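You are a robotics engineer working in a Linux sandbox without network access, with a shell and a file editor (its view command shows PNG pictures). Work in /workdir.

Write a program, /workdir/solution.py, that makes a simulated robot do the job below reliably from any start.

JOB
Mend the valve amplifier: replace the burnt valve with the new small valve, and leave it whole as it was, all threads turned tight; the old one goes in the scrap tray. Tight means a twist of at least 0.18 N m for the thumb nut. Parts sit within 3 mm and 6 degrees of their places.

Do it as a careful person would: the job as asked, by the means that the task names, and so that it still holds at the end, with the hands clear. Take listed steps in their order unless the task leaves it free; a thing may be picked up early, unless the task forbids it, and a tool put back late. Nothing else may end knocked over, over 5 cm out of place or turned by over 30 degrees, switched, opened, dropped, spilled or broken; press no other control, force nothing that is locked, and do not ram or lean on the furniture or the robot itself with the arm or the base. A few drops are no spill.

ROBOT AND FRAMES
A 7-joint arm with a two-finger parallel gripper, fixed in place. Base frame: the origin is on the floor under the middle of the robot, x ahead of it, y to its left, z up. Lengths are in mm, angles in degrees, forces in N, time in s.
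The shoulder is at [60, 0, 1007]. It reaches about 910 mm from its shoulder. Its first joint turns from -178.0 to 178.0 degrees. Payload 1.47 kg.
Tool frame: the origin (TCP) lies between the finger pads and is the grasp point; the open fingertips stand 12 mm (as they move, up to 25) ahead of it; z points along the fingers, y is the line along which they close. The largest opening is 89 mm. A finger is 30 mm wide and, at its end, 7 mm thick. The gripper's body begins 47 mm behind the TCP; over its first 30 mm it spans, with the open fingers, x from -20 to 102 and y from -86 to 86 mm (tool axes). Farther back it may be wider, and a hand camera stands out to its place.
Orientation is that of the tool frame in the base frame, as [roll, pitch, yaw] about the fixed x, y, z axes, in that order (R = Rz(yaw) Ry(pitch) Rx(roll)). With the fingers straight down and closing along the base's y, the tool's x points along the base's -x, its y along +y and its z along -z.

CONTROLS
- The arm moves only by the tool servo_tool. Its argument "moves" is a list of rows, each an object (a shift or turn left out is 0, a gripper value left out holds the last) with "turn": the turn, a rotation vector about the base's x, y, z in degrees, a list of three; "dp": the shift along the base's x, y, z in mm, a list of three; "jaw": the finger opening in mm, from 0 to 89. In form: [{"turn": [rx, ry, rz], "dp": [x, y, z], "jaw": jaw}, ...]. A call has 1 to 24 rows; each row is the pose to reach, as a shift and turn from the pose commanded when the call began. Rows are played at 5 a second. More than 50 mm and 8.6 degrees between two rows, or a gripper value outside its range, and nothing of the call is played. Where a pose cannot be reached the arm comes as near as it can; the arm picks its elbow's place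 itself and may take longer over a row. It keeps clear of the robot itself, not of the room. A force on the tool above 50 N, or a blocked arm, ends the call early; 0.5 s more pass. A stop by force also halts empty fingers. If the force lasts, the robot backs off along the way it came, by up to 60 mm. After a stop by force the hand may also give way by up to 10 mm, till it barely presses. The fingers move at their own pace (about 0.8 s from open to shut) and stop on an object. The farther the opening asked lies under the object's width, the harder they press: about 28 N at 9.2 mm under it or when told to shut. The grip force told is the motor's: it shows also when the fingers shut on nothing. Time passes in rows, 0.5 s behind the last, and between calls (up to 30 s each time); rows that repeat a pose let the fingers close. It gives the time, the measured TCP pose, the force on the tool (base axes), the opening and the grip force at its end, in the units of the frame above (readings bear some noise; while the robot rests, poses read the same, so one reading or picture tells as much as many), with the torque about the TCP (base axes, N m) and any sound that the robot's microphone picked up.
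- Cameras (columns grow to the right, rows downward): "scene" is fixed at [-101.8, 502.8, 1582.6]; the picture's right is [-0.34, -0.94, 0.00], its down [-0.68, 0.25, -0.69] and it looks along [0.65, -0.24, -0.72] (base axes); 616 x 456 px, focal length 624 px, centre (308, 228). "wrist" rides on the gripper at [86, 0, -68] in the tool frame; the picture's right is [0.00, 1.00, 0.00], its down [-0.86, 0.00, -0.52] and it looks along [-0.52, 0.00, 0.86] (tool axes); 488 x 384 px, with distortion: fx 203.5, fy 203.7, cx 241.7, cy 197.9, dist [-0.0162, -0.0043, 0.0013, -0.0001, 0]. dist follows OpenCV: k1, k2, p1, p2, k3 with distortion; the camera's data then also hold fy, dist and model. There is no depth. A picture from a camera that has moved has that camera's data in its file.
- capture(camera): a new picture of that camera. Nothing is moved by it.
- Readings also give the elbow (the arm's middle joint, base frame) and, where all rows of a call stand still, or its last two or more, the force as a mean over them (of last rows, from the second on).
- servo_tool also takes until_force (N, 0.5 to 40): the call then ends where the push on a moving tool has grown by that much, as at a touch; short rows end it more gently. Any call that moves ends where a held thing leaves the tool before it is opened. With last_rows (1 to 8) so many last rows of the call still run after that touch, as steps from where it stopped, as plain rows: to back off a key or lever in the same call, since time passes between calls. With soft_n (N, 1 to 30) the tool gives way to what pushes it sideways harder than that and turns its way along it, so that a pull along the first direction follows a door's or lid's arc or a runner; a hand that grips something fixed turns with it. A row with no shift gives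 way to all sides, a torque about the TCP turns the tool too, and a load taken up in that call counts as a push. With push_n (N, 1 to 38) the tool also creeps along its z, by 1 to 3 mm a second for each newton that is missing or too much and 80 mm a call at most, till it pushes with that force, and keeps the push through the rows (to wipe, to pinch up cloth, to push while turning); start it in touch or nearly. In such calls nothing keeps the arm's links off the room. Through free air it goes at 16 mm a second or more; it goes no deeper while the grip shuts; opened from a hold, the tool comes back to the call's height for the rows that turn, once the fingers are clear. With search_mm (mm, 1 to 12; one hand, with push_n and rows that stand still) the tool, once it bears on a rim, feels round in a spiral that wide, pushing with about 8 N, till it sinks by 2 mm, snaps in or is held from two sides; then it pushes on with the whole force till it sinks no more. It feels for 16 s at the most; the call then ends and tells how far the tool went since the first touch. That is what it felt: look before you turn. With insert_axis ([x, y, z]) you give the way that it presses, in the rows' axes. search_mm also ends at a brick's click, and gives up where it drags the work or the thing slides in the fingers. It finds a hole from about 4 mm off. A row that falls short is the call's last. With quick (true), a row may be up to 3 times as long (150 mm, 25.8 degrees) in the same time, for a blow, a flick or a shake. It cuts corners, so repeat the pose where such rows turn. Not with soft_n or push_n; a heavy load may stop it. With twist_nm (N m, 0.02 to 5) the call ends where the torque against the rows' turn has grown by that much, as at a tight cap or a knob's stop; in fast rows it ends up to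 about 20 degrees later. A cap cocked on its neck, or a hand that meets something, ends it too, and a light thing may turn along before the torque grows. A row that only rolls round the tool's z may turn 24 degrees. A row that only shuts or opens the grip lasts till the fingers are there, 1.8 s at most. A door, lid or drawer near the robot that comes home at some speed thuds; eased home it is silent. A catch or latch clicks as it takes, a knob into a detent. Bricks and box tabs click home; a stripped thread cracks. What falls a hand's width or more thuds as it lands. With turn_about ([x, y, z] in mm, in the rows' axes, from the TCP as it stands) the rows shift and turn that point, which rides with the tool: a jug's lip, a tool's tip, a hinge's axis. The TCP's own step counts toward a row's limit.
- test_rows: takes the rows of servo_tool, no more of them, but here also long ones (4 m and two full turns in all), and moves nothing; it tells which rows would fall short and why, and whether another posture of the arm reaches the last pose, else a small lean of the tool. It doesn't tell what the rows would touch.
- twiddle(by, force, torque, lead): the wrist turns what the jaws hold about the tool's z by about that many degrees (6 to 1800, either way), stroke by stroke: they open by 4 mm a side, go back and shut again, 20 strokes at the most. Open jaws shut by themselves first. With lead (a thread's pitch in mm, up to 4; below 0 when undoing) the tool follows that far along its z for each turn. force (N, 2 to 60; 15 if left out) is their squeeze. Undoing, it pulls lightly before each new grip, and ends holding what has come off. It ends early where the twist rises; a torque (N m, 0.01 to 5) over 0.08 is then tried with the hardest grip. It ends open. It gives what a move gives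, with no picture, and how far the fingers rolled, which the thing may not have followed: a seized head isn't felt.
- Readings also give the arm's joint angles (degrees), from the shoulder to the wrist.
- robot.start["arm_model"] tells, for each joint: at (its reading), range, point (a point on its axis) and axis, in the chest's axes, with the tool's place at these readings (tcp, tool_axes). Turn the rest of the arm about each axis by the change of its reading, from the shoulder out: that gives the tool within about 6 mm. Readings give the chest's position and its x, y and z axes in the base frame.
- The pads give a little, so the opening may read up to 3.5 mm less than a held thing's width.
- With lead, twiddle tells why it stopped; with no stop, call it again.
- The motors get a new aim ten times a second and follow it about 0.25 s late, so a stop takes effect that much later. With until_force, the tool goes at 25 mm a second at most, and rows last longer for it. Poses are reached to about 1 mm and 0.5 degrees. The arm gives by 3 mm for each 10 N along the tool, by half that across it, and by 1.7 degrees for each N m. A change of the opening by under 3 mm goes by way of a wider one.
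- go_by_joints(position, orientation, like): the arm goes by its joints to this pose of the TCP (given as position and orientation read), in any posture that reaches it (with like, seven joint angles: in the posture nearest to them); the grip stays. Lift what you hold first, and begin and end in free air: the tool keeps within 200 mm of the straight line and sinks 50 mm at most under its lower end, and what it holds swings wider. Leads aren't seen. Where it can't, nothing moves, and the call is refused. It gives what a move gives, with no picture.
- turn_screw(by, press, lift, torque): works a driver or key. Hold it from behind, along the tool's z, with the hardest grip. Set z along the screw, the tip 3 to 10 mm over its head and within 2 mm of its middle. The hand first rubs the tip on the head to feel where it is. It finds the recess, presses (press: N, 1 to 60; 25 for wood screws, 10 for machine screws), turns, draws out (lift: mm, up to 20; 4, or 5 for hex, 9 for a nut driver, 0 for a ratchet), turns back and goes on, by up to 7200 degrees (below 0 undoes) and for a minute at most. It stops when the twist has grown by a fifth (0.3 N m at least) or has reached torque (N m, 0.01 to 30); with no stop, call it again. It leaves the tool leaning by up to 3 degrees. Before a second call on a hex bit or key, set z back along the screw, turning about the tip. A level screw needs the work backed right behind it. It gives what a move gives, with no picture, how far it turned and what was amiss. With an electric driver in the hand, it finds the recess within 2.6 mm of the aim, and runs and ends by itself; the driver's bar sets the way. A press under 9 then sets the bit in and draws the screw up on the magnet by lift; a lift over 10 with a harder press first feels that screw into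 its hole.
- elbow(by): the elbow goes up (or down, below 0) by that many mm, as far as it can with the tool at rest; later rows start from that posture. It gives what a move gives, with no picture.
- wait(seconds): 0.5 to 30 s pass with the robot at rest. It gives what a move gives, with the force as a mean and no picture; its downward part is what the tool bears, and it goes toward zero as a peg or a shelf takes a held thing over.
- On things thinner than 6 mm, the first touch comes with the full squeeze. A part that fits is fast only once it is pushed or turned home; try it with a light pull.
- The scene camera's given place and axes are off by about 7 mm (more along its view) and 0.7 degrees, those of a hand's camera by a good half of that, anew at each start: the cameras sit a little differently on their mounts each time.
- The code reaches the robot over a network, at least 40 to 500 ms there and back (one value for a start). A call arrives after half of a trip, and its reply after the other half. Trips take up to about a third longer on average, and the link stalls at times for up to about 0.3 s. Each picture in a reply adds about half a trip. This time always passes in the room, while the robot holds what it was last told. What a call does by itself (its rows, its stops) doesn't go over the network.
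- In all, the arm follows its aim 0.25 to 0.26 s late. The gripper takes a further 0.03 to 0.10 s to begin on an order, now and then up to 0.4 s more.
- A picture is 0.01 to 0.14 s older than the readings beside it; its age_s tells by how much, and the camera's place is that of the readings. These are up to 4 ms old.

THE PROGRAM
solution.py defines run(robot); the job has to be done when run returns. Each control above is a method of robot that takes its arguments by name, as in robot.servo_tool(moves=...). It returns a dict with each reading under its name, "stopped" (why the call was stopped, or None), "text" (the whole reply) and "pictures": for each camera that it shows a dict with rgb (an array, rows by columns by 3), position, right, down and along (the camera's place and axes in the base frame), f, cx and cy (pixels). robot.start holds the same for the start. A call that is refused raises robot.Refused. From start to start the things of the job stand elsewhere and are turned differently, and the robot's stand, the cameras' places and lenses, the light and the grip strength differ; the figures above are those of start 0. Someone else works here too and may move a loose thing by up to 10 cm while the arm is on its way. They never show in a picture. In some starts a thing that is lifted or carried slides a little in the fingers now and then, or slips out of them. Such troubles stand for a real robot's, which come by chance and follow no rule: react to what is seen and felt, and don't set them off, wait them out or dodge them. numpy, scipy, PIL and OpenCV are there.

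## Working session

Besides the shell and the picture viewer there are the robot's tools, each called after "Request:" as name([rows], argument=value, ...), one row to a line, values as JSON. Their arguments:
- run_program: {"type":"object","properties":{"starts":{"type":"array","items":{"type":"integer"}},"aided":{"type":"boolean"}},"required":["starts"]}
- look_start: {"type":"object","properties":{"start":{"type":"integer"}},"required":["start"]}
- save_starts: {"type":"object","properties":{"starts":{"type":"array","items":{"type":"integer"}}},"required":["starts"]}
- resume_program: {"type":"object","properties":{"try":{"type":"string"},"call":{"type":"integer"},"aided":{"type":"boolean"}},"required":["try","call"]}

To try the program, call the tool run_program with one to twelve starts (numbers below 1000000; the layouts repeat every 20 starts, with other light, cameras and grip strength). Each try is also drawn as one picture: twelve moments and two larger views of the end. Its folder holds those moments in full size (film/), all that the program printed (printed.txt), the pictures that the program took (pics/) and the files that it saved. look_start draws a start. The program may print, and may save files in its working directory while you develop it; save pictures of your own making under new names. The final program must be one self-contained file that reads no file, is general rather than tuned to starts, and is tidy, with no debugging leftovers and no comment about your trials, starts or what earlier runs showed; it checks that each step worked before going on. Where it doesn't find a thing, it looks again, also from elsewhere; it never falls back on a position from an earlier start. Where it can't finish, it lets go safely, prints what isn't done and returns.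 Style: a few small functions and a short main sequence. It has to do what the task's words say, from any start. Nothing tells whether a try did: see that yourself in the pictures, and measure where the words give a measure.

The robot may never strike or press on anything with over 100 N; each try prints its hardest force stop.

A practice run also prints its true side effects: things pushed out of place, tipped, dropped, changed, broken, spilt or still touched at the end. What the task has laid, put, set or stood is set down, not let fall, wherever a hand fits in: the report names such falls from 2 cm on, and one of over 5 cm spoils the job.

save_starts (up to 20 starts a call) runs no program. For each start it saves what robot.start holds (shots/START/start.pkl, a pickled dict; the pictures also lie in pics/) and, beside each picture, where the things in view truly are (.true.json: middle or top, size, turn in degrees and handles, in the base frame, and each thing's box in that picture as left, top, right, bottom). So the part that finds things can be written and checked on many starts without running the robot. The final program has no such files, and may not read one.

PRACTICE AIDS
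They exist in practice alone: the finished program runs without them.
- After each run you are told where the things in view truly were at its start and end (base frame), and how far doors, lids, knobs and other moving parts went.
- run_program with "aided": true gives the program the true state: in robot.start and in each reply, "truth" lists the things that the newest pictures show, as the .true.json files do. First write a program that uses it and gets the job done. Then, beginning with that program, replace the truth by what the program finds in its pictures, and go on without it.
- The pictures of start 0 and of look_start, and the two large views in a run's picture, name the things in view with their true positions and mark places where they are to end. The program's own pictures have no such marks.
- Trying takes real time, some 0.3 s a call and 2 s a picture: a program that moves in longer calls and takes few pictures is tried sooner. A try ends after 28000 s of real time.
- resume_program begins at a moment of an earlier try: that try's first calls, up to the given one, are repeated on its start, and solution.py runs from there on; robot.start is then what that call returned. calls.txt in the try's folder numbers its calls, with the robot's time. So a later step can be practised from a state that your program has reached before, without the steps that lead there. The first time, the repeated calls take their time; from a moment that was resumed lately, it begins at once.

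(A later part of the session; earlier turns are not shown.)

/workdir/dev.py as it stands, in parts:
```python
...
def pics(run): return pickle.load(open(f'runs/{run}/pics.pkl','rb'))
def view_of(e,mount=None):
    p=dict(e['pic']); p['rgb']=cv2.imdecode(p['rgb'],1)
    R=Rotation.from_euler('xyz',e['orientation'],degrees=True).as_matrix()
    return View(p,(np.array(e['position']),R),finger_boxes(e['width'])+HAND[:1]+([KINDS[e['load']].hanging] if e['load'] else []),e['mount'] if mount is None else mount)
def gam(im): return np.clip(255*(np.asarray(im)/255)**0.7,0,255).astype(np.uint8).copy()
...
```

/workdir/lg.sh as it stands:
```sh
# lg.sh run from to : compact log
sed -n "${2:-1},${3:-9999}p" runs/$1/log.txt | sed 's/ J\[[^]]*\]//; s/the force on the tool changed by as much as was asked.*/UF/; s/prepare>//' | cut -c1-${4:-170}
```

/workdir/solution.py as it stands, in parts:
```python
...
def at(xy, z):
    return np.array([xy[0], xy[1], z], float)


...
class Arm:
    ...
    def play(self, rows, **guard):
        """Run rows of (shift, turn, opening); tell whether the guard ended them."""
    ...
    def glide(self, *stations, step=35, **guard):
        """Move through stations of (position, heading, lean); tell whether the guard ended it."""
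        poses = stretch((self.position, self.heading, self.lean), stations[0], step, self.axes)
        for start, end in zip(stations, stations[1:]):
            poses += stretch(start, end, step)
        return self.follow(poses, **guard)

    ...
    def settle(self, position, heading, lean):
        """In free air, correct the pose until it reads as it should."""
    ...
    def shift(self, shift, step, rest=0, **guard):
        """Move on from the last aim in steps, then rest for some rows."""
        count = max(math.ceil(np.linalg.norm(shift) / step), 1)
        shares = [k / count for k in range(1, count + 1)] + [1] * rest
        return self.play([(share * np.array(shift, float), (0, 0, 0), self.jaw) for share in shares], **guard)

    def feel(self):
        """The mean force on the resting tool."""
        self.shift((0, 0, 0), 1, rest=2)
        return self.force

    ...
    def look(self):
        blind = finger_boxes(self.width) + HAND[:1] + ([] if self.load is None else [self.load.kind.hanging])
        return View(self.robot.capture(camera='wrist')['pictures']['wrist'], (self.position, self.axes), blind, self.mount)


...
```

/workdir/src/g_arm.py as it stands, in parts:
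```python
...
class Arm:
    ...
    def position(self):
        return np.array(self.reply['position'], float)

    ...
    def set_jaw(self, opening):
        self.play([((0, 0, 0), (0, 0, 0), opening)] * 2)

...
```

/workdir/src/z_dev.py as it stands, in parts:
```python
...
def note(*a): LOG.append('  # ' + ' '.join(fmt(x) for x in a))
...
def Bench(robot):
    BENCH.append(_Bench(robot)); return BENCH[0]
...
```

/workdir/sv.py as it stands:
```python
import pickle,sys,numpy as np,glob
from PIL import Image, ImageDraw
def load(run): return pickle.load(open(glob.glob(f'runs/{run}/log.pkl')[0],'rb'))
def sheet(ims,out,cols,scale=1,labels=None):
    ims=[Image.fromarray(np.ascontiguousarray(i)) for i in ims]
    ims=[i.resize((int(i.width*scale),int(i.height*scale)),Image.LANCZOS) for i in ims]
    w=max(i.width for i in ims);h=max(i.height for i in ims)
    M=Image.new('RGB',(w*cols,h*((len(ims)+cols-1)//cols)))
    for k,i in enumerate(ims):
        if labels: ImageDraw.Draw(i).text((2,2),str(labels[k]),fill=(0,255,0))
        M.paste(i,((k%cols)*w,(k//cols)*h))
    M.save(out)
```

Request:
run_program(starts=[8,14,9], aided=true)

```text
start 8: the program ran to its end; ended at 624 s after 297 calls; force stops 0; side effects: va cage is still touched; picture: runs/024_start8/film.png
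truly, at the start (base frame, mm): valve amplifier middle [230.0, 351.0, 819.0], turned -39.0 degrees; valve cage middle [212.0, 329.0, 838.0], turned -39.0 degrees; small valve middle [214.0, 630.0, 777.0], turned -54.0 degrees; thumb nut middle [153.0, 377.0, 884.0], turned -39.0 degrees; thumb nut middle [271.0, 282.0, 884.0], turned -39.0 degrees; scrap top [509.0, 266.0, 754.0], turned -74.0 degrees; scrap tray middle [509.0, 266.0, 764.0], turned -74.0 degrees
truly, at the end (base frame, mm): valve amplifier middle [228.0, 349.0, 819.0], turned -38.0 degrees; valve cage middle [210.0, 329.0, 944.0], turned -38.0 degrees; tall valve middle [211.0, 327.0, 838.0], turned -38.0 degrees; tall valve middle [243.0, 302.0, 838.0], turned -38.0 degrees; shield can middle [180.0, 352.0, 833.0], turned -38.0 degrees; thumb nut middle [367.0, 213.0, 758.0], turned 20.0 degrees; valve holder middle [119.0, 483.0, 762.0], turned -41.0 degrees; scrap tray middle [509.0, 266.0, 764.0], turned -74.0 degrees; amplifier leaflet middle [472.0, 576.0, 883.0], turned -46.0 degrees
truly, parts that move: disc write button slides from 0 (shut) to 2 (open) mm: -0 at the start, -0 to -0 on the way, -0 at the end
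Trouble: the cage does not go home.
Trouble: the cage does not go home.
Trouble: the cage does not go home.
Not done: the cage does not go home.

start 14: the program ran to its end; ended at 693 s after 328 calls; force stops 0; side effects: va nut a is still touched; picture: runs/024_start14/film.png
truly, at the start (base frame, mm): valve amplifier middle [532.0, 444.0, 819.0], turned 2.0 degrees; valve cage middle [532.0, 416.0, 838.0], turned 2.0 degrees; tall valve middle [532.0, 416.0, 838.0], turned 2.0 degrees; tall valve middle [572.0, 417.0, 838.0], turned 2.0 degrees; small valve middle [375.0, 508.0, 777.0], turned -7.0 degrees; shield can middle [492.0, 414.0, 833.0], turned 2.0 degrees; thumb nut middle [456.0, 413.0, 884.0], turned 2.0 degrees; thumb nut middle [608.0, 418.0, 884.0], turned 2.0 degrees; scrap top [734.0, 320.0, 754.0], turned -70.0 degrees
truly, at the end (base frame, mm): valve amplifier middle [532.0, 444.0, 819.0], turned 2.0 degrees; valve cage middle [533.0, 416.0, 838.0], turned 2.0 degrees; tall valve middle [532.0, 416.0, 838.0], turned 2.0 degrees; tall valve middle [572.0, 417.0, 838.0], turned 2.0 degrees; shield can middle [492.0, 414.0, 833.0], turned 2.0 degrees; thumb nut middle [456.0, 414.0, 957.0], turned 151.0 degrees; thumb nut middle [614.0, 228.0, 758.0], turned 88.0 degrees; burnt valve middle [742.0, 322.0, 781.0], turned 25.0 degrees; scrap top [734.0, 320.0, 754.0], turned -70.0 degrees; amplifier leaflet middle [678.0, 644.0, 883.0], turned -46.0 degrees; valve holder middle [385.0, 682.0, 762.0], turned -48.0 degrees; scrap tray middle [734.0, 320.0, 764.0], turned -70.0 degrees
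truly, parts that move: black disc case lid turns from 0 (shut) to 170 (open) degrees: -0 at the start, -0 to -0 on the way, -0 at the end
Trouble: the thumb nut does not go on its stud.
Trouble: the thumb nut does not go on its stud.
Trouble: the thumb nut does not go on its stud.
Not done: the thumb nut does not go on its stud.

start 9: the program ran to its end; ended at 732 s after 322 calls; force stops 0; side effects: va cage is still touched; picture: runs/024_start9/film.png
truly, at the start (base frame, mm): valve amplifier middle [438.0, 403.0, 819.0], turned -55.0 degrees; valve cage middle [415.0, 387.0, 838.0], turned -55.0 degrees; small valve middle [372.0, 530.0, 761.0], turned -57.0 degrees; shield can middle [393.0, 420.0, 833.0], turned -55.0 degrees; thumb nut middle [372.0, 449.0, 884.0], turned -55.0 degrees; thumb nut middle [458.0, 324.0, 884.0], turned -55.0 degrees; scrap top [604.0, 253.0, 754.0], turned -23.0 degrees; valve holder middle [291.0, 515.0, 762.0], turned -58.0 degrees; amplifier leaflet middle [542.0, 621.0, 883.0], turned -47.0 degrees
truly, at the end (base frame, mm): valve amplifier middle [438.0, 402.0, 819.0], turned -55.0 degrees; valve cage middle [415.0, 386.0, 931.0], turned -56.0 degrees; tall valve middle [415.0, 387.0, 838.0], turned -55.0 degrees; tall valve middle [438.0, 354.0, 838.0], turned -55.0 degrees; shield can middle [392.0, 419.0, 833.0], turned -55.0 degrees; thumb nut middle [227.0, 405.0, 758.0], turned 57.0 degrees; thumb nut middle [450.0, 182.0, 758.0], turned 31.0 degrees; burnt valve middle [603.0, 252.0, 781.0], turned -140.0 degrees; scrap top [604.0, 253.0, 754.0], turned -23.0 degrees; valve holder middle [291.0, 515.0, 762.0], turned -58.0 degrees; amplifier leaflet middle [542.0, 621.0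, 883.0], turned -47.0 degrees; scrap tray middle [604.0, 253.0, 764.0], turned -23.0 degrees
Trouble: the cage does not go home.
Trouble: the cage does not go home.
Trouble: the cage does not go home.
Not done: the cage does not go home.
```

```bash
cd /workdir && for s in 8 9; do n=$(grep -n "# still cage" runs/024_start$s/log.txt | head -1 | cut -d: -f1); bash lg.sh 024_start$s $((n-4)) $((n+22)) 230; echo; done; n=$(grep -n "# fit cage" runs/024_start14/log.txt | head -1 | cut -d: -f1); bash lg.sh 024_start14 $((n-4)) $((n+36)) 200
```

```text
274 check_amp>look PIC 25 amplifier[228 349 819 -38 0] cage[25 636 788 -12 0] valve[211 327 838 -38 0] valve[243 302 838 -38 0] valve[179 352 832 -118 1] can[180 352 833 -38 0] nut[367 213 758 20 0] nut[4 528 758 106 0] valve[507 
  # amp [0.07 0.14 0.09] 1.00
275 fit>stand_ready>pick>locate>still_there>travel>glide t579 [22.8 634.0 946.2] F[0.20 0.10 1.40] T-0.01 w48.1 
276 fit>stand_ready>pick>locate>still_there>look PIC 26 amplifier[228 349 819 -38 0] cage[25 636 788 -12 0] valve[211 327 838 -38 0] valve[243 302 838 -38 0] valve[179 352 832 -118 1] can[180 352 833 -38 0] nut[367 213 758 20 0] n
  # still cage [25.8 635.5 750.0 168.1] [24.4 635.2 750.0 168.3] 0.96
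  # grasp cage [25.8 635.5 750.0 168.1] [[25.8 635.5 820.0] 168.1 0] 72.0 0
277 fit>stand_ready>pick>reach_down>glide t580 [27.7 637.1 944.7] F[0.80 0.10 -0.20] T-0.03 w72.3 
278 fit>stand_ready>pick>reach_down>glide t586 [27.7 635.6 820.3] F[-0.10 -0.10 0.80] T0.0 w72.3 
279 fit>stand_ready>pick>reach_down>settle t587 [25.1 634.8 820.5] F[-0.20 0.10 0.30] T0.01 w72.3 
280 fit>stand_ready>pick>reach_down>settle t588 [26.6 635.5 820.6] F[-0.10 0.60 -0.50] T0.01 w72.3 
281 fit>stand_ready>pick>grip>set_jaw t590 [26.6 635.5 820.8] F[-0.13 0.51 0.18] T-0.01 w50.3 
282 fit>stand_ready>pick>shift t591 [26.0 634.4 839.7] F[-0.40 0.40 -2.60] T-0.02 w50.3 
283 fit>go_over>travel>glide t595 [209.5 327.6 973.4] F[-0.10 0.00 -3.20] T0.0 w50.3 
284 fit>touch_down>glide t599 [211.2 328.0 888.2] F[-0.70 0.90 -2.80] T0.02 w50.3 
285 fit>touch_down>settle t600 [210.6 327.3 886.1] F[-0.20 0.20 -1.90] T0.02 w50.3 
286 fit>touch_down>shift t602 [211.0 325.9 878.1] F[1.30 1.80 -2.20] T-0.15 w50.3 stopped in row 7: UF
  # fit cage 8.10
  # TROUBLE the cage does not go home
287 glide t604 [210.3 327.6 975.9] F[0.70 -0.40 -1.90] T-0.01 w50.3 
288 fit>go_over>travel>glide t606 [210.7 325.6 974.7] F[-0.90 -0.80 -2.00] T0.01 w50.3 
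289 fit>touch_down>glide t610 [210.4 326.7 885.6] F[-0.50 0.10 -2.50] T0.02 w50.3 
290 fit>touch_down>shift t611 [211.2 326.7 883.8] F[-0.30 0.70 -1.80] T0.02 w50.3 stopped in row 4: UF
  # fit cage 13.8
  # TROUBLE the cage does not go home
291 glide t613 [212.3 326.1 975.9] F[-0.80 -0.30 -0.70] T-0.01 w50.3 
292 fit>go_over>travel>glide t614 [209.9 327.5 975.1] F[-0.50 -0.30 -1.70] T0.01 w50.3 
293 fit>touch_down>glide t619 [210.4 325.6 885.4] F[-0.40 0.20 -3.50] T0.0 w50.3 

303 check_amp>look PIC 30 amplifier[438 402 819 -55 0] cage[165 597 788 -115 0] valve[415 387 838 -55 0] valve[438 354 838 -55 0] valve[392 420 832 -80 1] can[392 419 833 -55 0] nut[227 405 758 57 0] nut[450 182 758 31 0] valve[60
  # amp [0.39 -0.10 -0.22] 1.00
304 fit>stand_ready>pick>locate>still_there>travel>glide t687 [164.9 597.6 945.6] F[-1.10 -0.50 0.20] T-0.01 w48.6 
305 fit>stand_ready>pick>locate>still_there>look PIC 31 amplifier[438 402 819 -55 0] cage[165 597 788 -115 0] can[392 419 833 -55 0] nut[227 405 758 57 0] nut[450 182 758 31 0] scrap[604 253 754 -23 0] holder[291 515 762 -58 0] pl
  # still cage [164.7 596.6 750.0 65.0] [164.8 596.7 750.0 64.8] 0.81
  # grasp cage [164.7 596.6 750.0 65.0] [[164.7 596.6 820.0] 65.0 0] 72.0 0
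306 fit>stand_ready>pick>reach_down>glide t688 [165.4 596.4 946.2] F[0.20 -0.30 -0.10] T-0.03 w72.4 
307 fit>stand_ready>pick>reach_down>glide t694 [163.8 595.9 818.9] F[0.40 0.40 -1.40] T-0.02 w72.4 
308 fit>stand_ready>pick>reach_down>settle t696 [164.6 597.0 819.9] F[-0.80 -0.10 -0.40] T0.03 w72.4 
309 fit>stand_ready>pick>grip>set_jaw t697 [164.6 597.0 819.8] F[0.27 -0.13 0.24] T0.06 w50.2 
310 fit>stand_ready>pick>shift t699 [165.1 596.2 839.9] F[0.70 -0.20 -2.00] T-0.02 w50.2 
311 fit>go_over>travel>glide t703 [414.2 386.9 974.3] F[-0.60 -1.20 -2.50] T0.0 w50.2 
312 fit>touch_down>glide t707 [413.8 386.7 886.0] F[-0.90 -0.30 -2.50] T0.0 w50.2 
313 fit>touch_down>shift t709 [413.8 386.7 882.4] F[-0.30 0.00 -2.10] T0.02 w50.2 stopped in row 5: UF
  # fit cage 12.4
  # TROUBLE the cage does not go home
314 glide t711 [414.2 386.1 975.0] F[-0.20 -1.00 -2.30] T-0.01 w50.2 
315 fit>go_over>travel>glide t712 [414.1 387.4 974.8] F[0.40 0.10 -0.70] T-0.03 w50.2 
316 fit>touch_down>glide t717 [414.3 385.9 886.1] F[0.70 0.30 -1.80] T0.0 w50.2 
317 fit>touch_down>shift t719 [414.6 385.8 882.0] F[0.40 -0.70 -2.20] T-0.01 w50.2 stopped in row 6: UF
  # fit cage 12.0
  # TROUBLE the cage does not go home
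318 glide t722 [414.2 384.9 974.0] F[0.10 -0.80 -3.50] T0.0 w50.2 
319 fit>go_over>travel>glide t723 [414.3 386.8 975.3] F[-0.10 -0.30 -1.40] T-0.03 w50.2 
320 fit>touch_down>glide t728 [413.8 386.2 885.2] F[0.50 0.20 -2.60] T0.01 w50.2 
321 fit>touch_down>shift t729 [414.8 386.8 882.1] F[-1.30 0.20 -1.90] T0.01 w50.2 stopped in row 5: UF
  # fit cage 12.1

271 fit>go_over>travel>glide t569 [525.0 420.9 975.6] F[-1.30 -0.40 -2.00] T-0.01 w50.1 
272 fit>go_over>travel>glide t570 [533.8 415.7 974.7] F[0.50 -0.10 -1.40] T0.0 w50.1 
273 fit>touch_down>glide t574 [532.8 416.2 885.9] F[0.10 -0.40 -2.30] T0.0 w50.1 
274 fit>touch_down>shift t577 [533.8 416.5 870.7] F[0.90 -0.40 -1.80] T0.02 w50.1 stopped in row 13: UF
  # fit cage 0.70
275 fit>let_go>feel>shift t579 [533.9 416.6 870.9] F[0.28 0.25 -2.11] T0.02 w50.1 
276 fit>let_go>shift t580 [533.9 416.6 870.9] F[-0.02 -0.03 -1.94] T-0.04 w50.1 
277 fit>let_go>release>set_jaw t581 [533.3 416.7 870.8] F[-0.03 0.10 -0.13] T-0.02 w71.7 
278 fit>let_go>shift t583 [534.0 415.9 905.9] F[-1.30 1.00 0.10] T-0.01 w71.7 
279 screw_on>stand_ready>pick>locate>still_there>travel>glide t586 [527.4 290.8 925.3] F[0.70 0.00 0.40] T0.01 w71.7 
280 screw_on>stand_ready>pick>locate>still_there>look PIC 25 amplifier[532 444 819 2 0] cage[533 416 838 2 0] valve[532 416 838 2 0] valve[572 417 838 2 0] valve[493 415 832 -18 2] can[492 414 833 2 0
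  # still thumb nut [528.6 290.9 750.0 None] [525.8 289.7 750.0 None] 0.62
281 screw_on>stand_ready>pick>locate>inspect>close_views>travel>glide t588 [529.2 291.4 925.5] F[-0.50 -0.30 0.30] T-0.02 w71.7 
282 screw_on>stand_ready>pick>locate>inspect>close_views>look PIC 26 amplifier[532 444 819 2 0] cage[533 416 838 2 0] valve[532 416 838 2 0] valve[572 417 838 2 0] valve[493 415 832 -18 2] can[492 414
283 screw_on>stand_ready>pick>locate>inspect>close_views>glide t592 [528.6 291.3 924.9] F[0.00 -0.10 -0.90] T0.02 w71.7 
284 screw_on>stand_ready>pick>locate>inspect>close_views>look PIC 27 amplifier[532 444 819 2 0] cage[533 416 838 2 0] valve[532 416 838 2 0] valve[572 417 838 2 0] valve[493 415 832 -18 2] can[492 414
  # inspect thumb nut [528.6 290.9 750.0 None] [527.6 291.4 750.0 -12.0] 0.62
  # grasp thumb nut [527.6 291.4 750.0 -12.0] [[532.5 290.4 777.0] -12.0 0] 42 90
285 screw_on>stand_ready>pick>reach_down>glide t595 [532.6 290.0 925.5] F[0.40 -0.60 -0.50] T0.01 w41.7 
286 screw_on>stand_ready>pick>reach_down>glide t601 [532.2 290.2 776.3] F[0.30 0.00 0.40] T0.02 w41.7 
287 screw_on>stand_ready>pick>grip>set_jaw t603 [532.1 290.1 776.3] F[0.01 0.14 -0.06] T0.02 w25.1 
288 screw_on>stand_ready>pick>shift t604 [532.6 290.6 796.9] F[-0.40 0.50 -1.60] T0.02 w25.1 
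  # park thumb nut [528.6 290.9 750.0 -88.2] [528.7 285.9 777.0] -88.2 0
289 screw_on>stand_ready>park>travel>glide t610 [528.1 285.3 876.6] F[-0.40 0.70 -0.70] T0.01 w25.1 
290 screw_on>stand_ready>park>travel>glide t611 [528.3 285.6 861.5] F[-1.10 -0.10 0.60] T0.03 w25.1 
291 screw_on>stand_ready>park>touch_down>glide t614 [529.3 286.5 791.6] F[0.40 0.70 -0.40] T-0.02 w25.1 
292 screw_on>stand_ready>park>touch_down>settle t615 [529.3 286.7 793.3] F[0.20 0.70 0.10] T-0.01 w25.1 
293 screw_on>stand_ready>park>touch_down>settle t616 [528.9 285.2 793.2] F[0.20 0.20 -1.20] T-0.01 w25.1 
294 screw_on>stand_ready>park>touch_down>shift t620 [529.0 285.7 776.2] F[-0.40 0.60 0.60] T-0.02 w25.1 stopped in row 14: UF
295 screw_on>stand_ready>park>let_go>feel>shift t621 [529.1 285.4 776.2] F[-0.34 0.52 0.27] T0.02 w25.1 
296 screw_on>stand_ready>park>let_go>shift t622 [529.1 285.4 776.2] F[-0.12 0.21 0.03] T0.03 w25.1 
297 screw_on>stand_ready>park>let_go>release>set_jaw t623 [528.9 286.1 776.3] F[-0.29 0.07 0.04] T-0.02 w41.9 
298 screw_on>stand_ready>park>let_go>shift t625 [527.9 285.9 813.1] F[0.80 -0.80 0.20] T0.0 w41.9 
299 screw_on>stand_ready>pick>locate>inspect>close_views>travel>glide t630 [529.4 290.1 974.2] F[0.40 0.20 0.70] T0.02 w41.9 
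300 screw_on>stand_ready>pick>locate>inspect>close_views>travel>glide t632 [528.3 291.1 924.4] F[0.10 0.40 0.00] T0.02 w41.9 
301 screw_on>stand_ready>pick>locate>inspect>close_views>look PIC 28 amplifier[532 444 819 2 0] cage[533 416 838 2 0] valve[532 416 838 2 0] valve[572 417 838 2 0] valve[493 415 832 -18 2] can[492 414
302 screw_on>stand_ready>pick>locate>inspect>close_views>glide t636 [528.7 290.6 925.3] F[-0.30 0.20 -0.10] T0.04 w41.9 
303 screw_on>stand_ready>pick>locate>inspect>close_views>look PIC 29 amplifier[532 444 819 2 0] cage[533 416 838 2 0] valve[532 416 838 2 0] valve[572 417 838 2 0] valve[493 415 832 -18 2] can[492 414
  # inspect thumb nut [528.6 290.9 750.0 -88.2] [527.8 290.4 750.0 None] 0.61
  # grasp thumb nut [527.8 290.4 750.0 None] [[527.8 290.4 777.0] 31.8 0] 42 0
304 screw_on>stand_ready>pick>reach_down>glide t639 [528.2 290.9 925.7] F[-0.10 0.20 0.40] T-0.01 w41.9 
```

```bash
cd /workdir && n=$(grep -n "# fit thumb" runs/024_start14/log.txt | head -1 | cut -d: -f1); bash lg.sh 024_start14 $((n-12)) $((n+22)) 250 | grep -v "check_amp>travel"; grep -h "# amp" runs/024_start8/log.txt | tr '\n' ' '; grep -h "# pull" runs/024_start*/log.txt | awk '{print $5,$6}' | tr -d ']' | tr '\n' ';'; grep -h "# fit\|# still" runs/024_start*/log.txt | cut -c1-100
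```

```text
  # grasp thumb nut [527.8 290.4 750.0 None] [[527.8 290.4 777.0] 31.8 0] 42 0
304 screw_on>stand_ready>pick>reach_down>glide t639 [528.2 290.9 925.7] F[-0.10 0.20 0.40] T-0.01 w41.9 
305 screw_on>stand_ready>pick>reach_down>glide t646 [527.3 290.1 777.1] F[-0.10 0.90 1.00] T-0.02 w41.9 
306 screw_on>stand_ready>pick>grip>set_jaw t648 [527.3 290.1 777.1] F[-0.08 -0.03 0.33] T0.02 w25.2 
307 screw_on>stand_ready>pick>shift t649 [527.4 290.2 797.0] F[-0.50 -0.20 -0.90] T0.03 w25.2 
309 screw_on>go_over>check_amp>look PIC 30 amplifier[532 444 819 2 0] cage[533 416 838 2 0] valve[532 416 838 2 0] valve[572 417 838 2 0] valve[493 415 832 -18 2] can[492 414 833 2 0] nut[536 334 957 76 20] nut[614 228 758 88 0] valve[742 322 781 25 
  # amp [-0.10 0.27 0.01] 1.00
310 screw_on>go_over>travel>glide t658 [456.4 412.6 935.3] F[0.00 0.00 -0.40] T-0.02 w25.2 
311 screw_on>feel>shift t659 [457.0 412.7 935.6] F[-0.01 -0.05 -0.57] T-0.02 w25.2 
312 screw_on>touch_down>glide t660 [457.0 414.0 918.4] F[0.50 -0.40 0.00] T0.02 w25.2 
313 screw_on>touch_down>shift t662 [457.3 413.4 913.2] F[-0.40 -1.00 -0.50] T-0.02 w25.2 stopped in row 6: UF
  # fit thumb nut 4.20
  # TROUBLE the thumb nut does not go on its stud
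314 glide t664 [456.8 414.4 975.5] F[-0.30 -0.20 -0.90] T0.0 w25.2 
316 screw_on>go_over>check_amp>look PIC 31 amplifier[532 444 819 2 0] cage[533 416 838 2 0] valve[532 416 838 2 0] valve[572 417 838 2 0] valve[493 415 832 -18 2] can[492 414 833 2 0] nut[536 333 957 76 20] nut[614 228 758 88 0] valve[742 322 781 25 
  # amp [-0.11 0.09 -0.07] 1.00
317 screw_on>go_over>travel>glide t672 [456.6 414.3 934.6] F[1.10 0.60 -0.10] T-0.03 w25.2 
318 screw_on>feel>shift t673 [456.9 414.3 934.9] F[0.26 -0.01 -0.45] T0.0 w25.2 
319 screw_on>touch_down>glide t675 [456.9 413.9 919.0] F[-0.10 -0.60 0.30] T-0.01 w25.2 
320 screw_on>touch_down>shift t677 [457.5 413.7 913.4] F[0.40 0.30 -1.10] T0.03 w25.2 stopped in row 6: UF
  # fit thumb nut 4.40
  # TROUBLE the thumb nut does not go on its stud
321 glide t678 [456.7 413.4 975.1] F[0.30 -0.80 0.00] T0.0 w25.2 
323 screw_on>go_over>check_amp>look PIC 32 amplifier[532 444 819 2 0] cage[533 416 838 2 0] valve[532 416 838 2 0] valve[572 417 838 2 0] valve[493 415 832 -18 2] can[492 414 833 2 0] nut[536 333 958 76 20] nut[614 228 758 88 0] valve[742 322 781 25 
  # amp [0.22 -0.08 0.02] 1.00
324 screw_on>go_over>travel>glide t686 [457.1 413.9 933.9] F[-0.30 0.00 0.40] T0.02 w25.2 
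325 screw_on>feel>shift t688 [457.2 413.9 934.4] F[-0.09 -0.09 -0.48] T-0.03 w25.2 
326 screw_on>touch_down>glide t689 [457.2 414.1 918.8] F[0.40 0.80 -0.80] T0.0 w25.2 
327 screw_on>touch_down>shift t691 [457.2 413.7 913.0] F[0.10 0.10 -0.30] T0.02 w25.2 stopped in row 6: UF
  # fit thumb nut 4.00
  # TROUBLE the thumb nut does not go on its stud
328 glide t693 [456.9 414.0 976.0] F[0.40 -0.50 -1.10] T0.01 w25.2 
  # amp [-0.33 -0.37 -0.02] 1.00   # amp [-0.88 -0.81 0.95] 1.00   # amp [-0.25 -0.56 -0.38] 1.00   # amp [0.07 0.04 0.00] 1.00   # amp [0.03 -0.16 0.00] 1.00   # amp [0.01 0.12 0.06] 1.00   # amp [-0.12 -0.09 -0.06] 1.00   # amp [0.07 0.14 0.09] 1.00 -3.94 0.00;-6.23 0.00;-5.03 0.00;-6.29 0.00;-6.20 0.00;-4.93 0.00;-4.31 0.00;-6.30 0.00;-5.64 0.00;-1.53 2.70;-6.65 0.00;-4.11 0.00;-6.67 0.00;-3.87 0.00;-4.24 0.00;-7.16 0.00;-4.06 0.00;-4.73 0.00;-5.19 0.00;-0.62 4.10;-8.90 -0.20;-8.56 0.00;-8.71 0.00;-4.15 0.00;-12.8 0.10;-8.94 0.00;-11.7 0.20;-10.8 0.10;-9.22 0.00;0.02 4.10;-8.20 0.10;-8.33 0.00;-8.62 0.00;-6.23 0.00;-8.30 0.00;-8.46 0.00;-8.37 0.00;-9.12 0.00;-9.40 0.10;-1.09 3.40;-7.20 0.00;-7.20 0.00;-6.87 0.00;-4.73 0.10;-5.54 0.00;-6.78 0.00;-6.48 0.00;-6.57 0.00;-6.41 0.00;-0.31 4.30;-6.91 0.00;-6.68 0.00;-6.96 0.00;-7.03 0.00;-6.77 0.10;-5.75 0.00;-6.84 0.00;-6.98 0.00;-7.09 0.00;-0.09 4.10;  # fit new valve -0.10
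  # still shield can [645.8 132.3 750.0 None] [646.6 132.8 750.0 None] 0.40
  # fit shield can -0.10
  # still cage [230.4 608.0 750.0 119.3] [231.7 607.4 750.0 119.3] 1.00
  # fit cage 0.70
  # still thumb nut [528.6 290.9 750.0 None] [525.8 289.7 750.0 None] 0.62
  # fit thumb nut 4.20
  # fit thumb nut 4.40
  # fit thumb nut 4.00
  # fit new valve 0.80
  # still shield can [399.2 117.4 750.0 None] [398.7 116.6 750.0 None] 0.29
  # fit shield can -0.10
  # still cage [25.8 635.5 750.0 168.1] [24.4 635.2 750.0 168.3] 0.96
  # fit cage 8.10
  # fit cage 13.8
  # fit cage 14.1
  # fit new valve 0.00
  # still shield can [534.5 118.2 750.0 None] [533.0 117.2 750.0 None] 0.43
  # fit shield can -0.20
  # still cage [164.7 596.6 750.0 65.0] [164.8 596.7 750.0 64.8] 0.81
  # fit cage 12.4
  # fit cage 12.0
  # fit cage 12.1
```

```bash
cd /workdir && cat > mk.sh <<'EOF'
cd /workdir; cat src/[a-y]_*.py $1 src/z_dev.py > solution.py; python3 -m pyflakes solution.py 2>/dev/null | head; python3 -c "import solution"; wc -l solution.py
EOF
cat > x1.py <<'EOF'

def run(robot):
    bench = Bench(robot); arm = bench.arm
    arm.jaw = 14.4; h = arm.heading
    base = np.array([456.4, 413.5, 903.0])
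    for off in [(0.8, 0.4), (2, 0), (0, -2), (-3, 0), (0, 4)]:
        for mode in ('guard', 'search'):
            p = base + (*off, 0)
            arm.glide((at(p, 919), h, 0), step=10); arm.settle(at(p, 919), h, 0)
            if mode == 'guard':
                arm.shift((0, 0, -20), 1.5, until_force=7)
            else:
                arm.shift((0, 0, -20), 1.5, until_force=2.5)
                arm.play([((0, 0, 0), (0, 0, 0), arm.jaw)] * 3, push_n=8, search_mm=5)
            note(off, mode, arm.position - base, arm.feel(), arm.reply['truth'] if 0 else '')
            arm.shift((0, 0, 12), 3, until_force=10)
    arm.look()
EOF
bash mk.sh x1.py
```

```text
1350 solution.py
```

Request:
resume_program(try="024_start14", call=312, aided=true)

```text
start 14: the program ran to its end; ended at 770 s after 52 calls; force stops 0; side effects: va nut a is still touched; picture: runs/025_start14/film.png
truly, at the start (base frame, mm): valve amplifier middle [532.0, 444.0, 819.0], turned 2.0 degrees; valve cage middle [532.0, 416.0, 838.0], turned 2.0 degrees; tall valve middle [532.0, 416.0, 838.0], turned 2.0 degrees; tall valve middle [572.0, 417.0, 838.0], turned 2.0 degrees; small valve middle [375.0, 508.0, 777.0], turned -7.0 degrees; shield can middle [492.0, 414.0, 833.0], turned 2.0 degrees; thumb nut middle [456.0, 413.0, 884.0], turned 2.0 degrees; thumb nut middle [608.0, 418.0, 884.0], turned 2.0 degrees; scrap top [734.0, 320.0, 754.0], turned -70.0 degrees
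truly, at the end (base frame, mm): valve amplifier middle [531.0, 443.0, 819.0], turned 2.0 degrees; valve cage middle [533.0, 416.0, 838.0], turned 2.0 degrees; tall valve middle [532.0, 415.0, 838.0], turned 2.0 degrees; tall valve middle [572.0, 416.0, 838.0], turned 2.0 degrees; shield can middle [492.0, 414.0, 833.0], turned 2.0 degrees; thumb nut middle [456.0, 413.0, 890.0], turned 150.0 degrees; thumb nut middle [614.0, 229.0, 758.0], turned 88.0 degrees; burnt valve middle [742.0, 323.0, 781.0], turned 25.0 degrees; scrap top [734.0, 320.0, 754.0], turned -70.0 degrees; valve holder middle [385.0, 682.0, 762.0], turned -48.0 degrees; amplifier leaflet middle [678.0, 644.0, 883.0], turned -46.0 degrees; scrap tray middle [734.0, 320.0, 764.0], turned -70.0 degrees
truly, parts that move: disc write button slides from 0 (shut) to 2 (open) mm: -0 at the start, -0 to -0 on the way, -0 at the end; black disc case lid turns from 0 (shut) to 170 (open) degrees: -0 at the start, -0 to -0 on the way, -0 at the end
```

```bash
cd /workdir && bash lg.sh 025_start14 1 60 260 | grep -v "glide\|settle\|feel"
```

```text
2 shift t661 [456.9 413.2 910.0] F[0.20 0.40 0.00] T-0.05 w25.3 stopped in row 10: UF
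  # [0.80 0.40] guard [0.50 -0.30 7.00] [0.35 0.58 0.11] 
4 shift t664 [457.0 413.4 922.2] F[0.20 -0.80 -1.20] T0.03 w25.3 
6 shift t667 [457.4 414.2 914.5] F[0.00 -0.10 -0.10] T-0.01 w25.3 stopped in row 5: UF
7  t673 [456.9 413.3 909.7] F[-0.72 -1.00 6.44] T-0.01 w25.3 the tool went since the first touch: [-0.5, -1.0, -5.1] | stopped in row 3: it sank and bears again, or is held from two sides; the commanded pose is now the measured one
  # [0.80 0.40] search [0.50 -0.20 6.70] [0.47 0.42 0.21] 
9 shift t676 [457.3 413.1 921.3] F[0.20 0.80 -0.10] T0.01 w25.3 
11 shift t679 [457.9 413.5 914.1] F[-0.90 0.70 0.60] T-0.03 w25.3 stopped in row 8: UF
  # [2 0] guard [1.50 0.00 11.1] [-0.48 -0.29 -0.16] 
13 shift t682 [457.9 413.5 926.7] F[0.10 -0.10 0.30] T0.02 w25.3 
15 shift t685 [458.0 413.6 914.4] F[0.00 -0.80 -0.10] T0.03 w25.3 stopped in row 6: UF
16  t694 [457.1 413.1 909.2] F[-0.99 -0.86 6.92] T-0.01 w25.3 the tool went since the first touch: [-0.9, -0.5, -5.2] | stopped in row 3: it sank and bears again, or is held from two sides; the commanded pose is now the measured one
  # [2 0] search [0.70 -0.40 6.20] [-0.38 0.01 0.09] 
18 shift t696 [457.1 413.1 909.1] F[-0.20 -0.10 -0.70] T-0.03 w25.3 stopped in row 3: UF
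21 shift t701 [456.6 412.6 909.0] F[2.30 3.10 -0.20] T-0.01 w25.3 stopped in row 9: UF
  # [0 -2] guard [0.20 -0.90 6.00] [2.45 3.62 -0.83] 
23 shift t704 [455.9 411.2 920.9] F[-0.40 0.10 -0.20] T0.04 w25.3 
25 shift t707 [456.4 412.3 912.7] F[1.50 1.90 -1.50] T0.03 w25.3 stopped in row 6: UF
26  t725 [456.7 412.8 907.4] F[-0.07 -0.30 6.75] T0.01 w25.3 the tool went since the first touch: [0.1, 0.3, -1.5]
  # [0 -2] search [0.30 -0.70 4.40] [-6.48 -5.78 7.00] 
28 shift t728 [458.0 413.6 911.1] F[-2.00 -0.70 4.90] T0.03 w24.9 stopped in row 4: UF
32 shift t733 [454.0 412.7 912.3] F[0.30 -0.70 0.70] T0.01 w24.9 stopped in row 9: UF
  # [-3 0] guard [-2.40 -0.80 9.30] [-0.10 0.26 0.12] 
34 shift t736 [452.8 413.3 924.6] F[0.50 0.10 0.20] T0.03 w24.9 
36 shift t739 [453.3 413.5 912.3] F[0.70 -0.50 0.30] T0.0 w24.9 stopped in row 6: UF
37  t745 [446.3 416.1 906.6] F[-0.05 -0.70 6.47] T-0.01 w24.9 the tool went since the first touch: [-7.2, 2.3, -5.8] | stopped in row 3: it sank and bears again, or is held from two sides; the commanded pose is now the measured one
  # [-3 0] search [-10.1 2.60 3.60] [-0.09 -0.24 0.51] 
39 shift t748 [446.7 416.6 918.4] F[-1.30 -0.50 -0.40] T0.0 w24.9 
42 shift t753 [456.3 418.1 912.1] F[0.10 -0.50 0.10] T-0.01 w24.9 stopped in row 9: UF
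  # [0 4] guard [-0.10 4.60 9.10] [-0.43 -0.10 0.14] 
44 shift t756 [456.4 419.2 923.8] F[-0.60 0.20 0.40] T0.01 w24.9 
48 shift t761 [456.3 418.3 912.0] F[0.00 -0.80 -0.20] T-0.01 w24.9 stopped in row 8: UF
49  t767 [456.3 412.8 905.9] F[-0.32 -0.65 6.52] T0.04 w24.9 the tool went since the first touch: [-0.1, -5.7, -5.9] | stopped in row 3: it sank and bears again, or is held from two sides; the commanded pose is now the measured one
  # [0 4] search [-0.10 -0.70 2.90] [0.46 -0.01 0.12] 
```

```bash
cd /workdir && cat > x1.py <<'EOF'

def run(robot):
    bench = Bench(robot); arm = bench.arm
    arm.jaw = 39; h = arm.heading
    base = np.array([414.4, 386.5, 870.0])
    for off in [(0, 0, 0), (1.5, 0, 0), (0, -2.5, 0), (0, 0, 1.5), (-3, 2, 0), (2, 2, -2)]:
        for mode in ('guard', 'search'):
            p = base + (*off[:2], 0)
            arm.glide((at(p, 892), h + off[2], 0), step=10); arm.settle(at(p, 892), h + off[2], 0)
            arm.shift((0, 0, -30), 1.5, until_force=8)
            if mode == 'search' and arm.position[2] > 872.5:
                arm.play([((0, 0, 0), (0, 0, 0), arm.jaw)] * 3, push_n=8, search_mm=4)
            note(off, mode, arm.position - base, arm.heading - h, arm.feel())
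            arm.shift((0, 0, 20), 3, until_force=10)
    arm.look()
EOF
bash mk.sh x1.py
```

```text
1348 solution.py
```

Request:
resume_program(try="024_start9", call=312, aided=true)

```text
start 9: the program ran to its end; ended at 879 s after 71 calls; force stops 0; side effects: va cage is still touched; picture: runs/026_start9/film.png
truly, at the start (base frame, mm): valve amplifier middle [438.0, 403.0, 819.0], turned -55.0 degrees; valve cage middle [415.0, 387.0, 838.0], turned -55.0 degrees; small valve middle [372.0, 530.0, 761.0], turned -57.0 degrees; shield can middle [393.0, 420.0, 833.0], turned -55.0 degrees; thumb nut middle [372.0, 449.0, 884.0], turned -55.0 degrees; thumb nut middle [458.0, 324.0, 884.0], turned -55.0 degrees; scrap top [604.0, 253.0, 754.0], turned -23.0 degrees; valve holder middle [291.0, 515.0, 762.0], turned -58.0 degrees; amplifier leaflet middle [542.0, 621.0, 883.0], turned -47.0 degrees
truly, at the end (base frame, mm): valve amplifier middle [436.0, 400.0, 819.0], turned -55.0 degrees; valve cage middle [414.0, 389.0, 865.0], turned -58.0 degrees; thumb nut middle [227.0, 405.0, 758.0], turned 59.0 degrees; thumb nut middle [449.0, 182.0, 758.0], turned 33.0 degrees; burnt valve middle [603.0, 252.0, 781.0], turned -165.0 degrees; scrap top [604.0, 253.0, 754.0], turned -23.0 degrees; valve holder middle [291.0, 515.0, 762.0], turned -58.0 degrees; amplifier leaflet middle [542.0, 621.0, 883.0], turned -47.0 degrees; scrap tray middle [604.0, 253.0, 764.0], turned -23.0 degrees
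```

```bash
cd /workdir && bash lg.sh 026_start9 1 90 260 | grep "#\|since\|PIC"
```

```text
  # [0 0 0] guard [0.60 0.10 14.2] 0.10 [0.36 -0.85 -0.74]
8  t729 [416.4 384.4 883.3] F[0.00 -0.74 5.38] T-0.33 w50.0 the tool went since the first touch: [0.7, -2.4, -0.8]
  # [0 0 0] search [2.00 -2.10 13.3] 1.10 [-5.94 5.17 7.27]
  # [1.50 0 0] guard [1.50 0.30 13.4] 0.40 [-3.34 -2.20 -0.17]
18  t764 [415.3 385.3 881.9] F[-0.24 0.11 5.55] T0.16 w50.0 the tool went since the first touch: [-0.7, -1.3, -1.3]
  # [1.50 0 0] search [0.90 -1.20 11.9] 0.10 [-7.07 10.2 4.22]
  # [0 -2.50 0] guard [0.70 -2.40 11.7] 0.00 [0.17 -0.17 -1.07]
29  t800 [414.1 383.6 880.5] F[0.32 0.63 5.46] T-0.04 w50.0 the tool went since the first touch: [-1.2, -1.6, -1.3]
  # [0 -2.50 0] search [-0.30 -2.90 10.5] 0.50 [10.2 8.13 2.76]
  # [0 0 1.50] guard [-1.60 -0.60 10.6] 1.20 [-0.58 -0.58 -0.35]
42  t825 [412.4 383.5 880.2] F[-0.78 -0.94 4.12] T-0.08 w50.0 the tool went since the first touch: [-1.2, -3.1, -14.1] | stopped in row 3: it sank and bears again, or is held from two sides; the commanded pose is now the measured one
  # [0 0 1.50] search [-2.00 -3.00 10.2] 1.00 [0.13 -0.09 -1.85]
  # [-3 2 0] guard [-2.50 3.70 24.2] 0.10 [-0.31 -0.27 0.15]
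55  t850 [413.2 384.3 885.0] F[-0.30 -0.56 4.78] T0.03 w50.0 the tool went since the first touch: [1.6, -5.2, -9.1] | stopped in row 3: it sank and bears again, or is held from two sides; the commanded pose is now the measured one
  # [-3 2 0] search [-1.20 -2.20 15.0] 0.81 [0.02 0.09 -2.17]
  # [2 2 -2] guard [2.40 2.10 23.5] -2.10 [0.27 0.57 -0.07]
68  t875 [415.7 387.4 887.0] F[-1.79 -2.83 5.16] T0.03 w50.0 the tool went since the first touch: [-0.5, -1.0, -5.8] | stopped in row 3: it sank and bears again, or is held from two sides; the commanded pose is now the measured one
  # [2 2 -2] search [1.30 0.90 17.0] -1.87 [-0.02 -0.29 -1.87]
71 look PIC 0 amplifier[436 400 819 -55 0] cage[414 389 865 -58 5] nut[227 405 758 59 0] nut[449 182 758 33 0] scrap[604 253 754 -23 0] holder[291 515 762 -58 0] leaflet[542 621 883 -47 0] tray[604 253 764 -23 0]
```

```bash
cd /workdir && bash lg.sh 026_start9 1 12 200; cat > v.py <<'EOF'
from dev import *
from PIL import Image
P=pics('026_start9'); v=view_of(P[0]); ims=[cv2.resize(gam(v.rgb),None,fx=1.5,fy=1.5)]
P=pics('024_start14'); v=view_of(P[30]); ims.append(cv2.resize(gam(v.rgb)[60:300,100:400],None,fx=2.4,fy=2.4,interpolation=cv2.INTER_CUBIC))
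P=pics('024_start9'); v=view_of(P[31]); ims.append(cv2.resize(gam(v.rgb),None,fx=1.5,fy=1.5))
v=view_of(P[30]); ims.append(cv2.resize(gam(v.rgb)[60:300,100:400],None,fx=2.4,fy=2.4,interpolation=cv2.INTER_CUBIC))
sheet(ims,'view/a.png',2)
EOF
python3 v.py
```

```text
1 glide t699 [414.9 386.6 892.3] F[0.70 -1.10 -1.20] T-0.02 w50.0 
2 shift t702 [415.0 386.6 884.2] F[0.70 -1.60 -2.50] T0.05 w50.0 stopped in row 11: UF
3 feel>shift t704 [415.4 386.8 884.5] F[0.36 -0.85 -0.74] T0.02 w50.0 
  # [0 0 0] guard [0.60 0.10 14.2] 0.10 [0.36 -0.85 -0.74]
4 shift t706 [414.1 386.7 904.0] F[0.20 -0.60 -2.00] T-0.01 w50.0 
5 glide t708 [415.2 386.4 891.7] F[0.10 0.10 -1.80] T0.01 w50.0 
6 settle t708 [414.7 386.5 892.2] F[1.30 -1.40 -1.70] T0.01 w50.0 
7 shift t711 [414.9 386.5 884.2] F[0.00 -0.70 -1.40] T-0.01 w50.0 stopped in row 10: UF
8  t729 [416.4 384.4 883.3] F[0.00 -0.74 5.38] T-0.33 w50.0 the tool went since the first touch: [0.7, -2.4, -0.8]
9 feel>shift t730 [416.4 384.4 883.3] F[-5.94 5.17 7.27] T-0.49 w50.0 
  # [0 0 0] search [2.00 -2.10 13.3] 1.10 [-5.94 5.17 7.27]
10 shift t732 [416.1 384.0 883.3] F[-0.20 0.50 -0.40] T0.04 w50.0 stopped in row 4: UF
```

View /workdir/view/a.png

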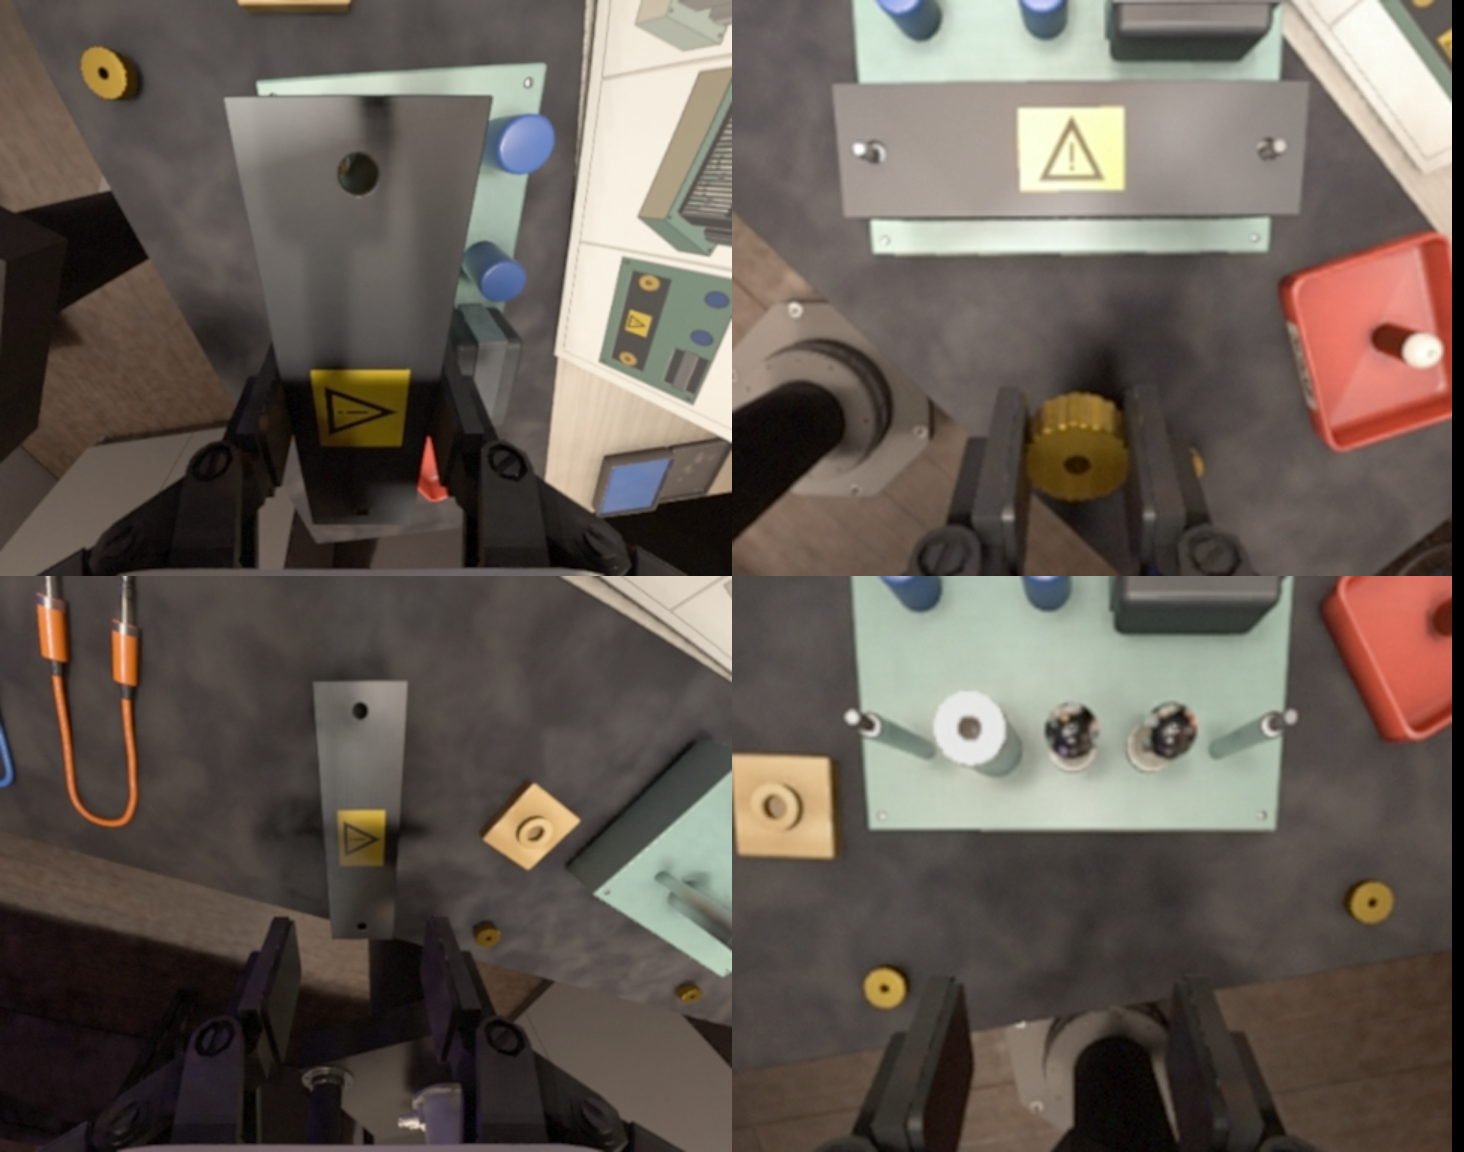

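```bash
cd /workdir && python3 - <<'EOF'
from dev import *
P=pics('024_start9'); print(P[30]['mount'].round(2).tolist(),P[30]['amp'])
for t in P[31]['truth']: print(t)
EOF
cat > x1.py <<'EOF'

def run(robot):
    bench = Bench(robot); arm = bench.arm
    arm.jaw = 39; h = arm.heading
    base = np.array([414.4, 386.5, 870.0])
    for z in (975, 920, 895, 888):
        arm.glide((at(base, z), h, 0), step=10); arm.settle(at(base, z), h, 0); note(arm.heading, arm.lean, arm.reply['orientation'])
        arm.look()
    arm.shift((0, 0, -30), 1.5, until_force=5); note(arm.feel(), arm.reply['ft_torque'])
    arm.look()
    arm.shift((0, 0, -2), 1.5, rest=3); note(arm.feel(), arm.reply['ft_torque'])
    arm.look()
    arm.shift((0, 0, 2), 1.5); arm.set_jaw(56); arm.look()
EOF
bash mk.sh x1.py
```

```text
[0.87, -0.43, 2.88, -0.12, 0.08, 0.18] [437.03465201 402.31249344 -55.30714871]
{'name': 'valve amplifier', 'centre': [438.0, 402.0, 819.0], 'size': [220.0, 140.0, 138.0], 'yaw': -55.0, 'tilt': 0, 'foot_top_z': [750.0, 888.0]}
{'name': 'valve cage', 'centre': [165.0, 597.0, 788.0], 'size': [180.0, 50.0, 76.0], 'yaw': -115.0, 'tilt': 0, 'foot_top_z': [750.0, 826.0]}
{'name': 'shield can', 'centre': [392.0, 419.0, 833.0], 'size': [28.0, 28.0, 65.0], 'yaw': -55.0, 'tilt': 0, 'foot_top_z': [800.0, 865.0]}
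{'name': 'thumb nut', 'centre': [227.0, 405.0, 758.0], 'size': [26.0, 26.0, 16.0], 'yaw': 57.0, 'tilt': 0, 'foot_top_z': [750.0, 766.0]}
{'name': 'thumb nut', 'centre': [450.0, 182.0, 758.0], 'size': [26.0, 26.0, 16.0], 'yaw': 31.0, 'tilt': 0, 'foot_top_z': [750.0, 766.0]}
{'name': 'scrap', 'top': [604.0, 253.0, 754.0], 'size': [114.0, 94.0], 'yaw': -23.0}
{'name': 'valve holder', 'centre': [291.0, 515.0, 762.0], 'size': [60.0, 60.0, 24.0], 'yaw': -58.0, 'tilt': 0, 'foot_top_z': [750.0, 774.0]}
{'name': 'orange jack plug', 'centre': [72.0, 771.0, 757.0], 'size': [14.0, 14.0, 77.0], 'yaw': -45.0, 'tilt': 90, 'foot_top_z': [750.0, 764.0]}
{'name': 'orange patch lead', 'centre': [-15.0, 718.0, 754.0], 'corners': [[46.0, 745.0, 757.0], [12.0, 779.0, 757.0], [-61.0, 700.0, 753.0], [-39.0, 675.0, 753.0]], 'top_z': 757.0}
{'name': 'orange jack plug', 'centre': [38.0, 805.0, 757.0], 'size': [14.0, 14.0, 77.0], 'yaw': -45.0, 'tilt': 90, 'foot_top_z': [750.0, 764.0]}
{'name': 'amplifier leaflet', 'centre': [542.0, 621.0, 883.0], 'size': [420.0, 193.0, 265.0], 'yaw': -47.0, 'tilt': 0, 'foot_top_z': [750.0, 1015.0]}
1346 solution.py
```

Request:
resume_program(try="024_start9", call=311, aided=true)

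```text
start 9: the program ran to its end; ended at 717 s after 18 calls; force stops 0; side effects: none; picture: runs/027_start9/film.png
truly, at the start (base frame, mm): valve amplifier middle [438.0, 403.0, 819.0], turned -55.0 degrees; valve cage middle [415.0, 387.0, 838.0], turned -55.0 degrees; small valve middle [372.0, 530.0, 761.0], turned -57.0 degrees; shield can middle [393.0, 420.0, 833.0], turned -55.0 degrees; thumb nut middle [372.0, 449.0, 884.0], turned -55.0 degrees; thumb nut middle [458.0, 324.0, 884.0], turned -55.0 degrees; scrap top [604.0, 253.0, 754.0], turned -23.0 degrees; valve holder middle [291.0, 515.0, 762.0], turned -58.0 degrees; amplifier leaflet middle [542.0, 621.0, 883.0], turned -47.0 degrees
truly, at the end (base frame, mm): valve amplifier middle [438.0, 402.0, 819.0], turned -55.0 degrees; valve cage middle [413.0, 387.0, 838.0], turned -55.0 degrees; thumb nut middle [227.0, 405.0, 758.0], turned 59.0 degrees; thumb nut middle [449.0, 182.0, 758.0], turned 33.0 degrees; burnt valve middle [603.0, 252.0, 781.0], turned -165.0 degrees; scrap top [604.0, 253.0, 754.0], turned -23.0 degrees; valve holder middle [291.0, 515.0, 762.0], turned -58.0 degrees; scrap tray middle [604.0, 253.0, 764.0], turned -23.0 degrees; amplifier leaflet middle [542.0, 621.0, 883.0], turned -47.0 degrees
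```

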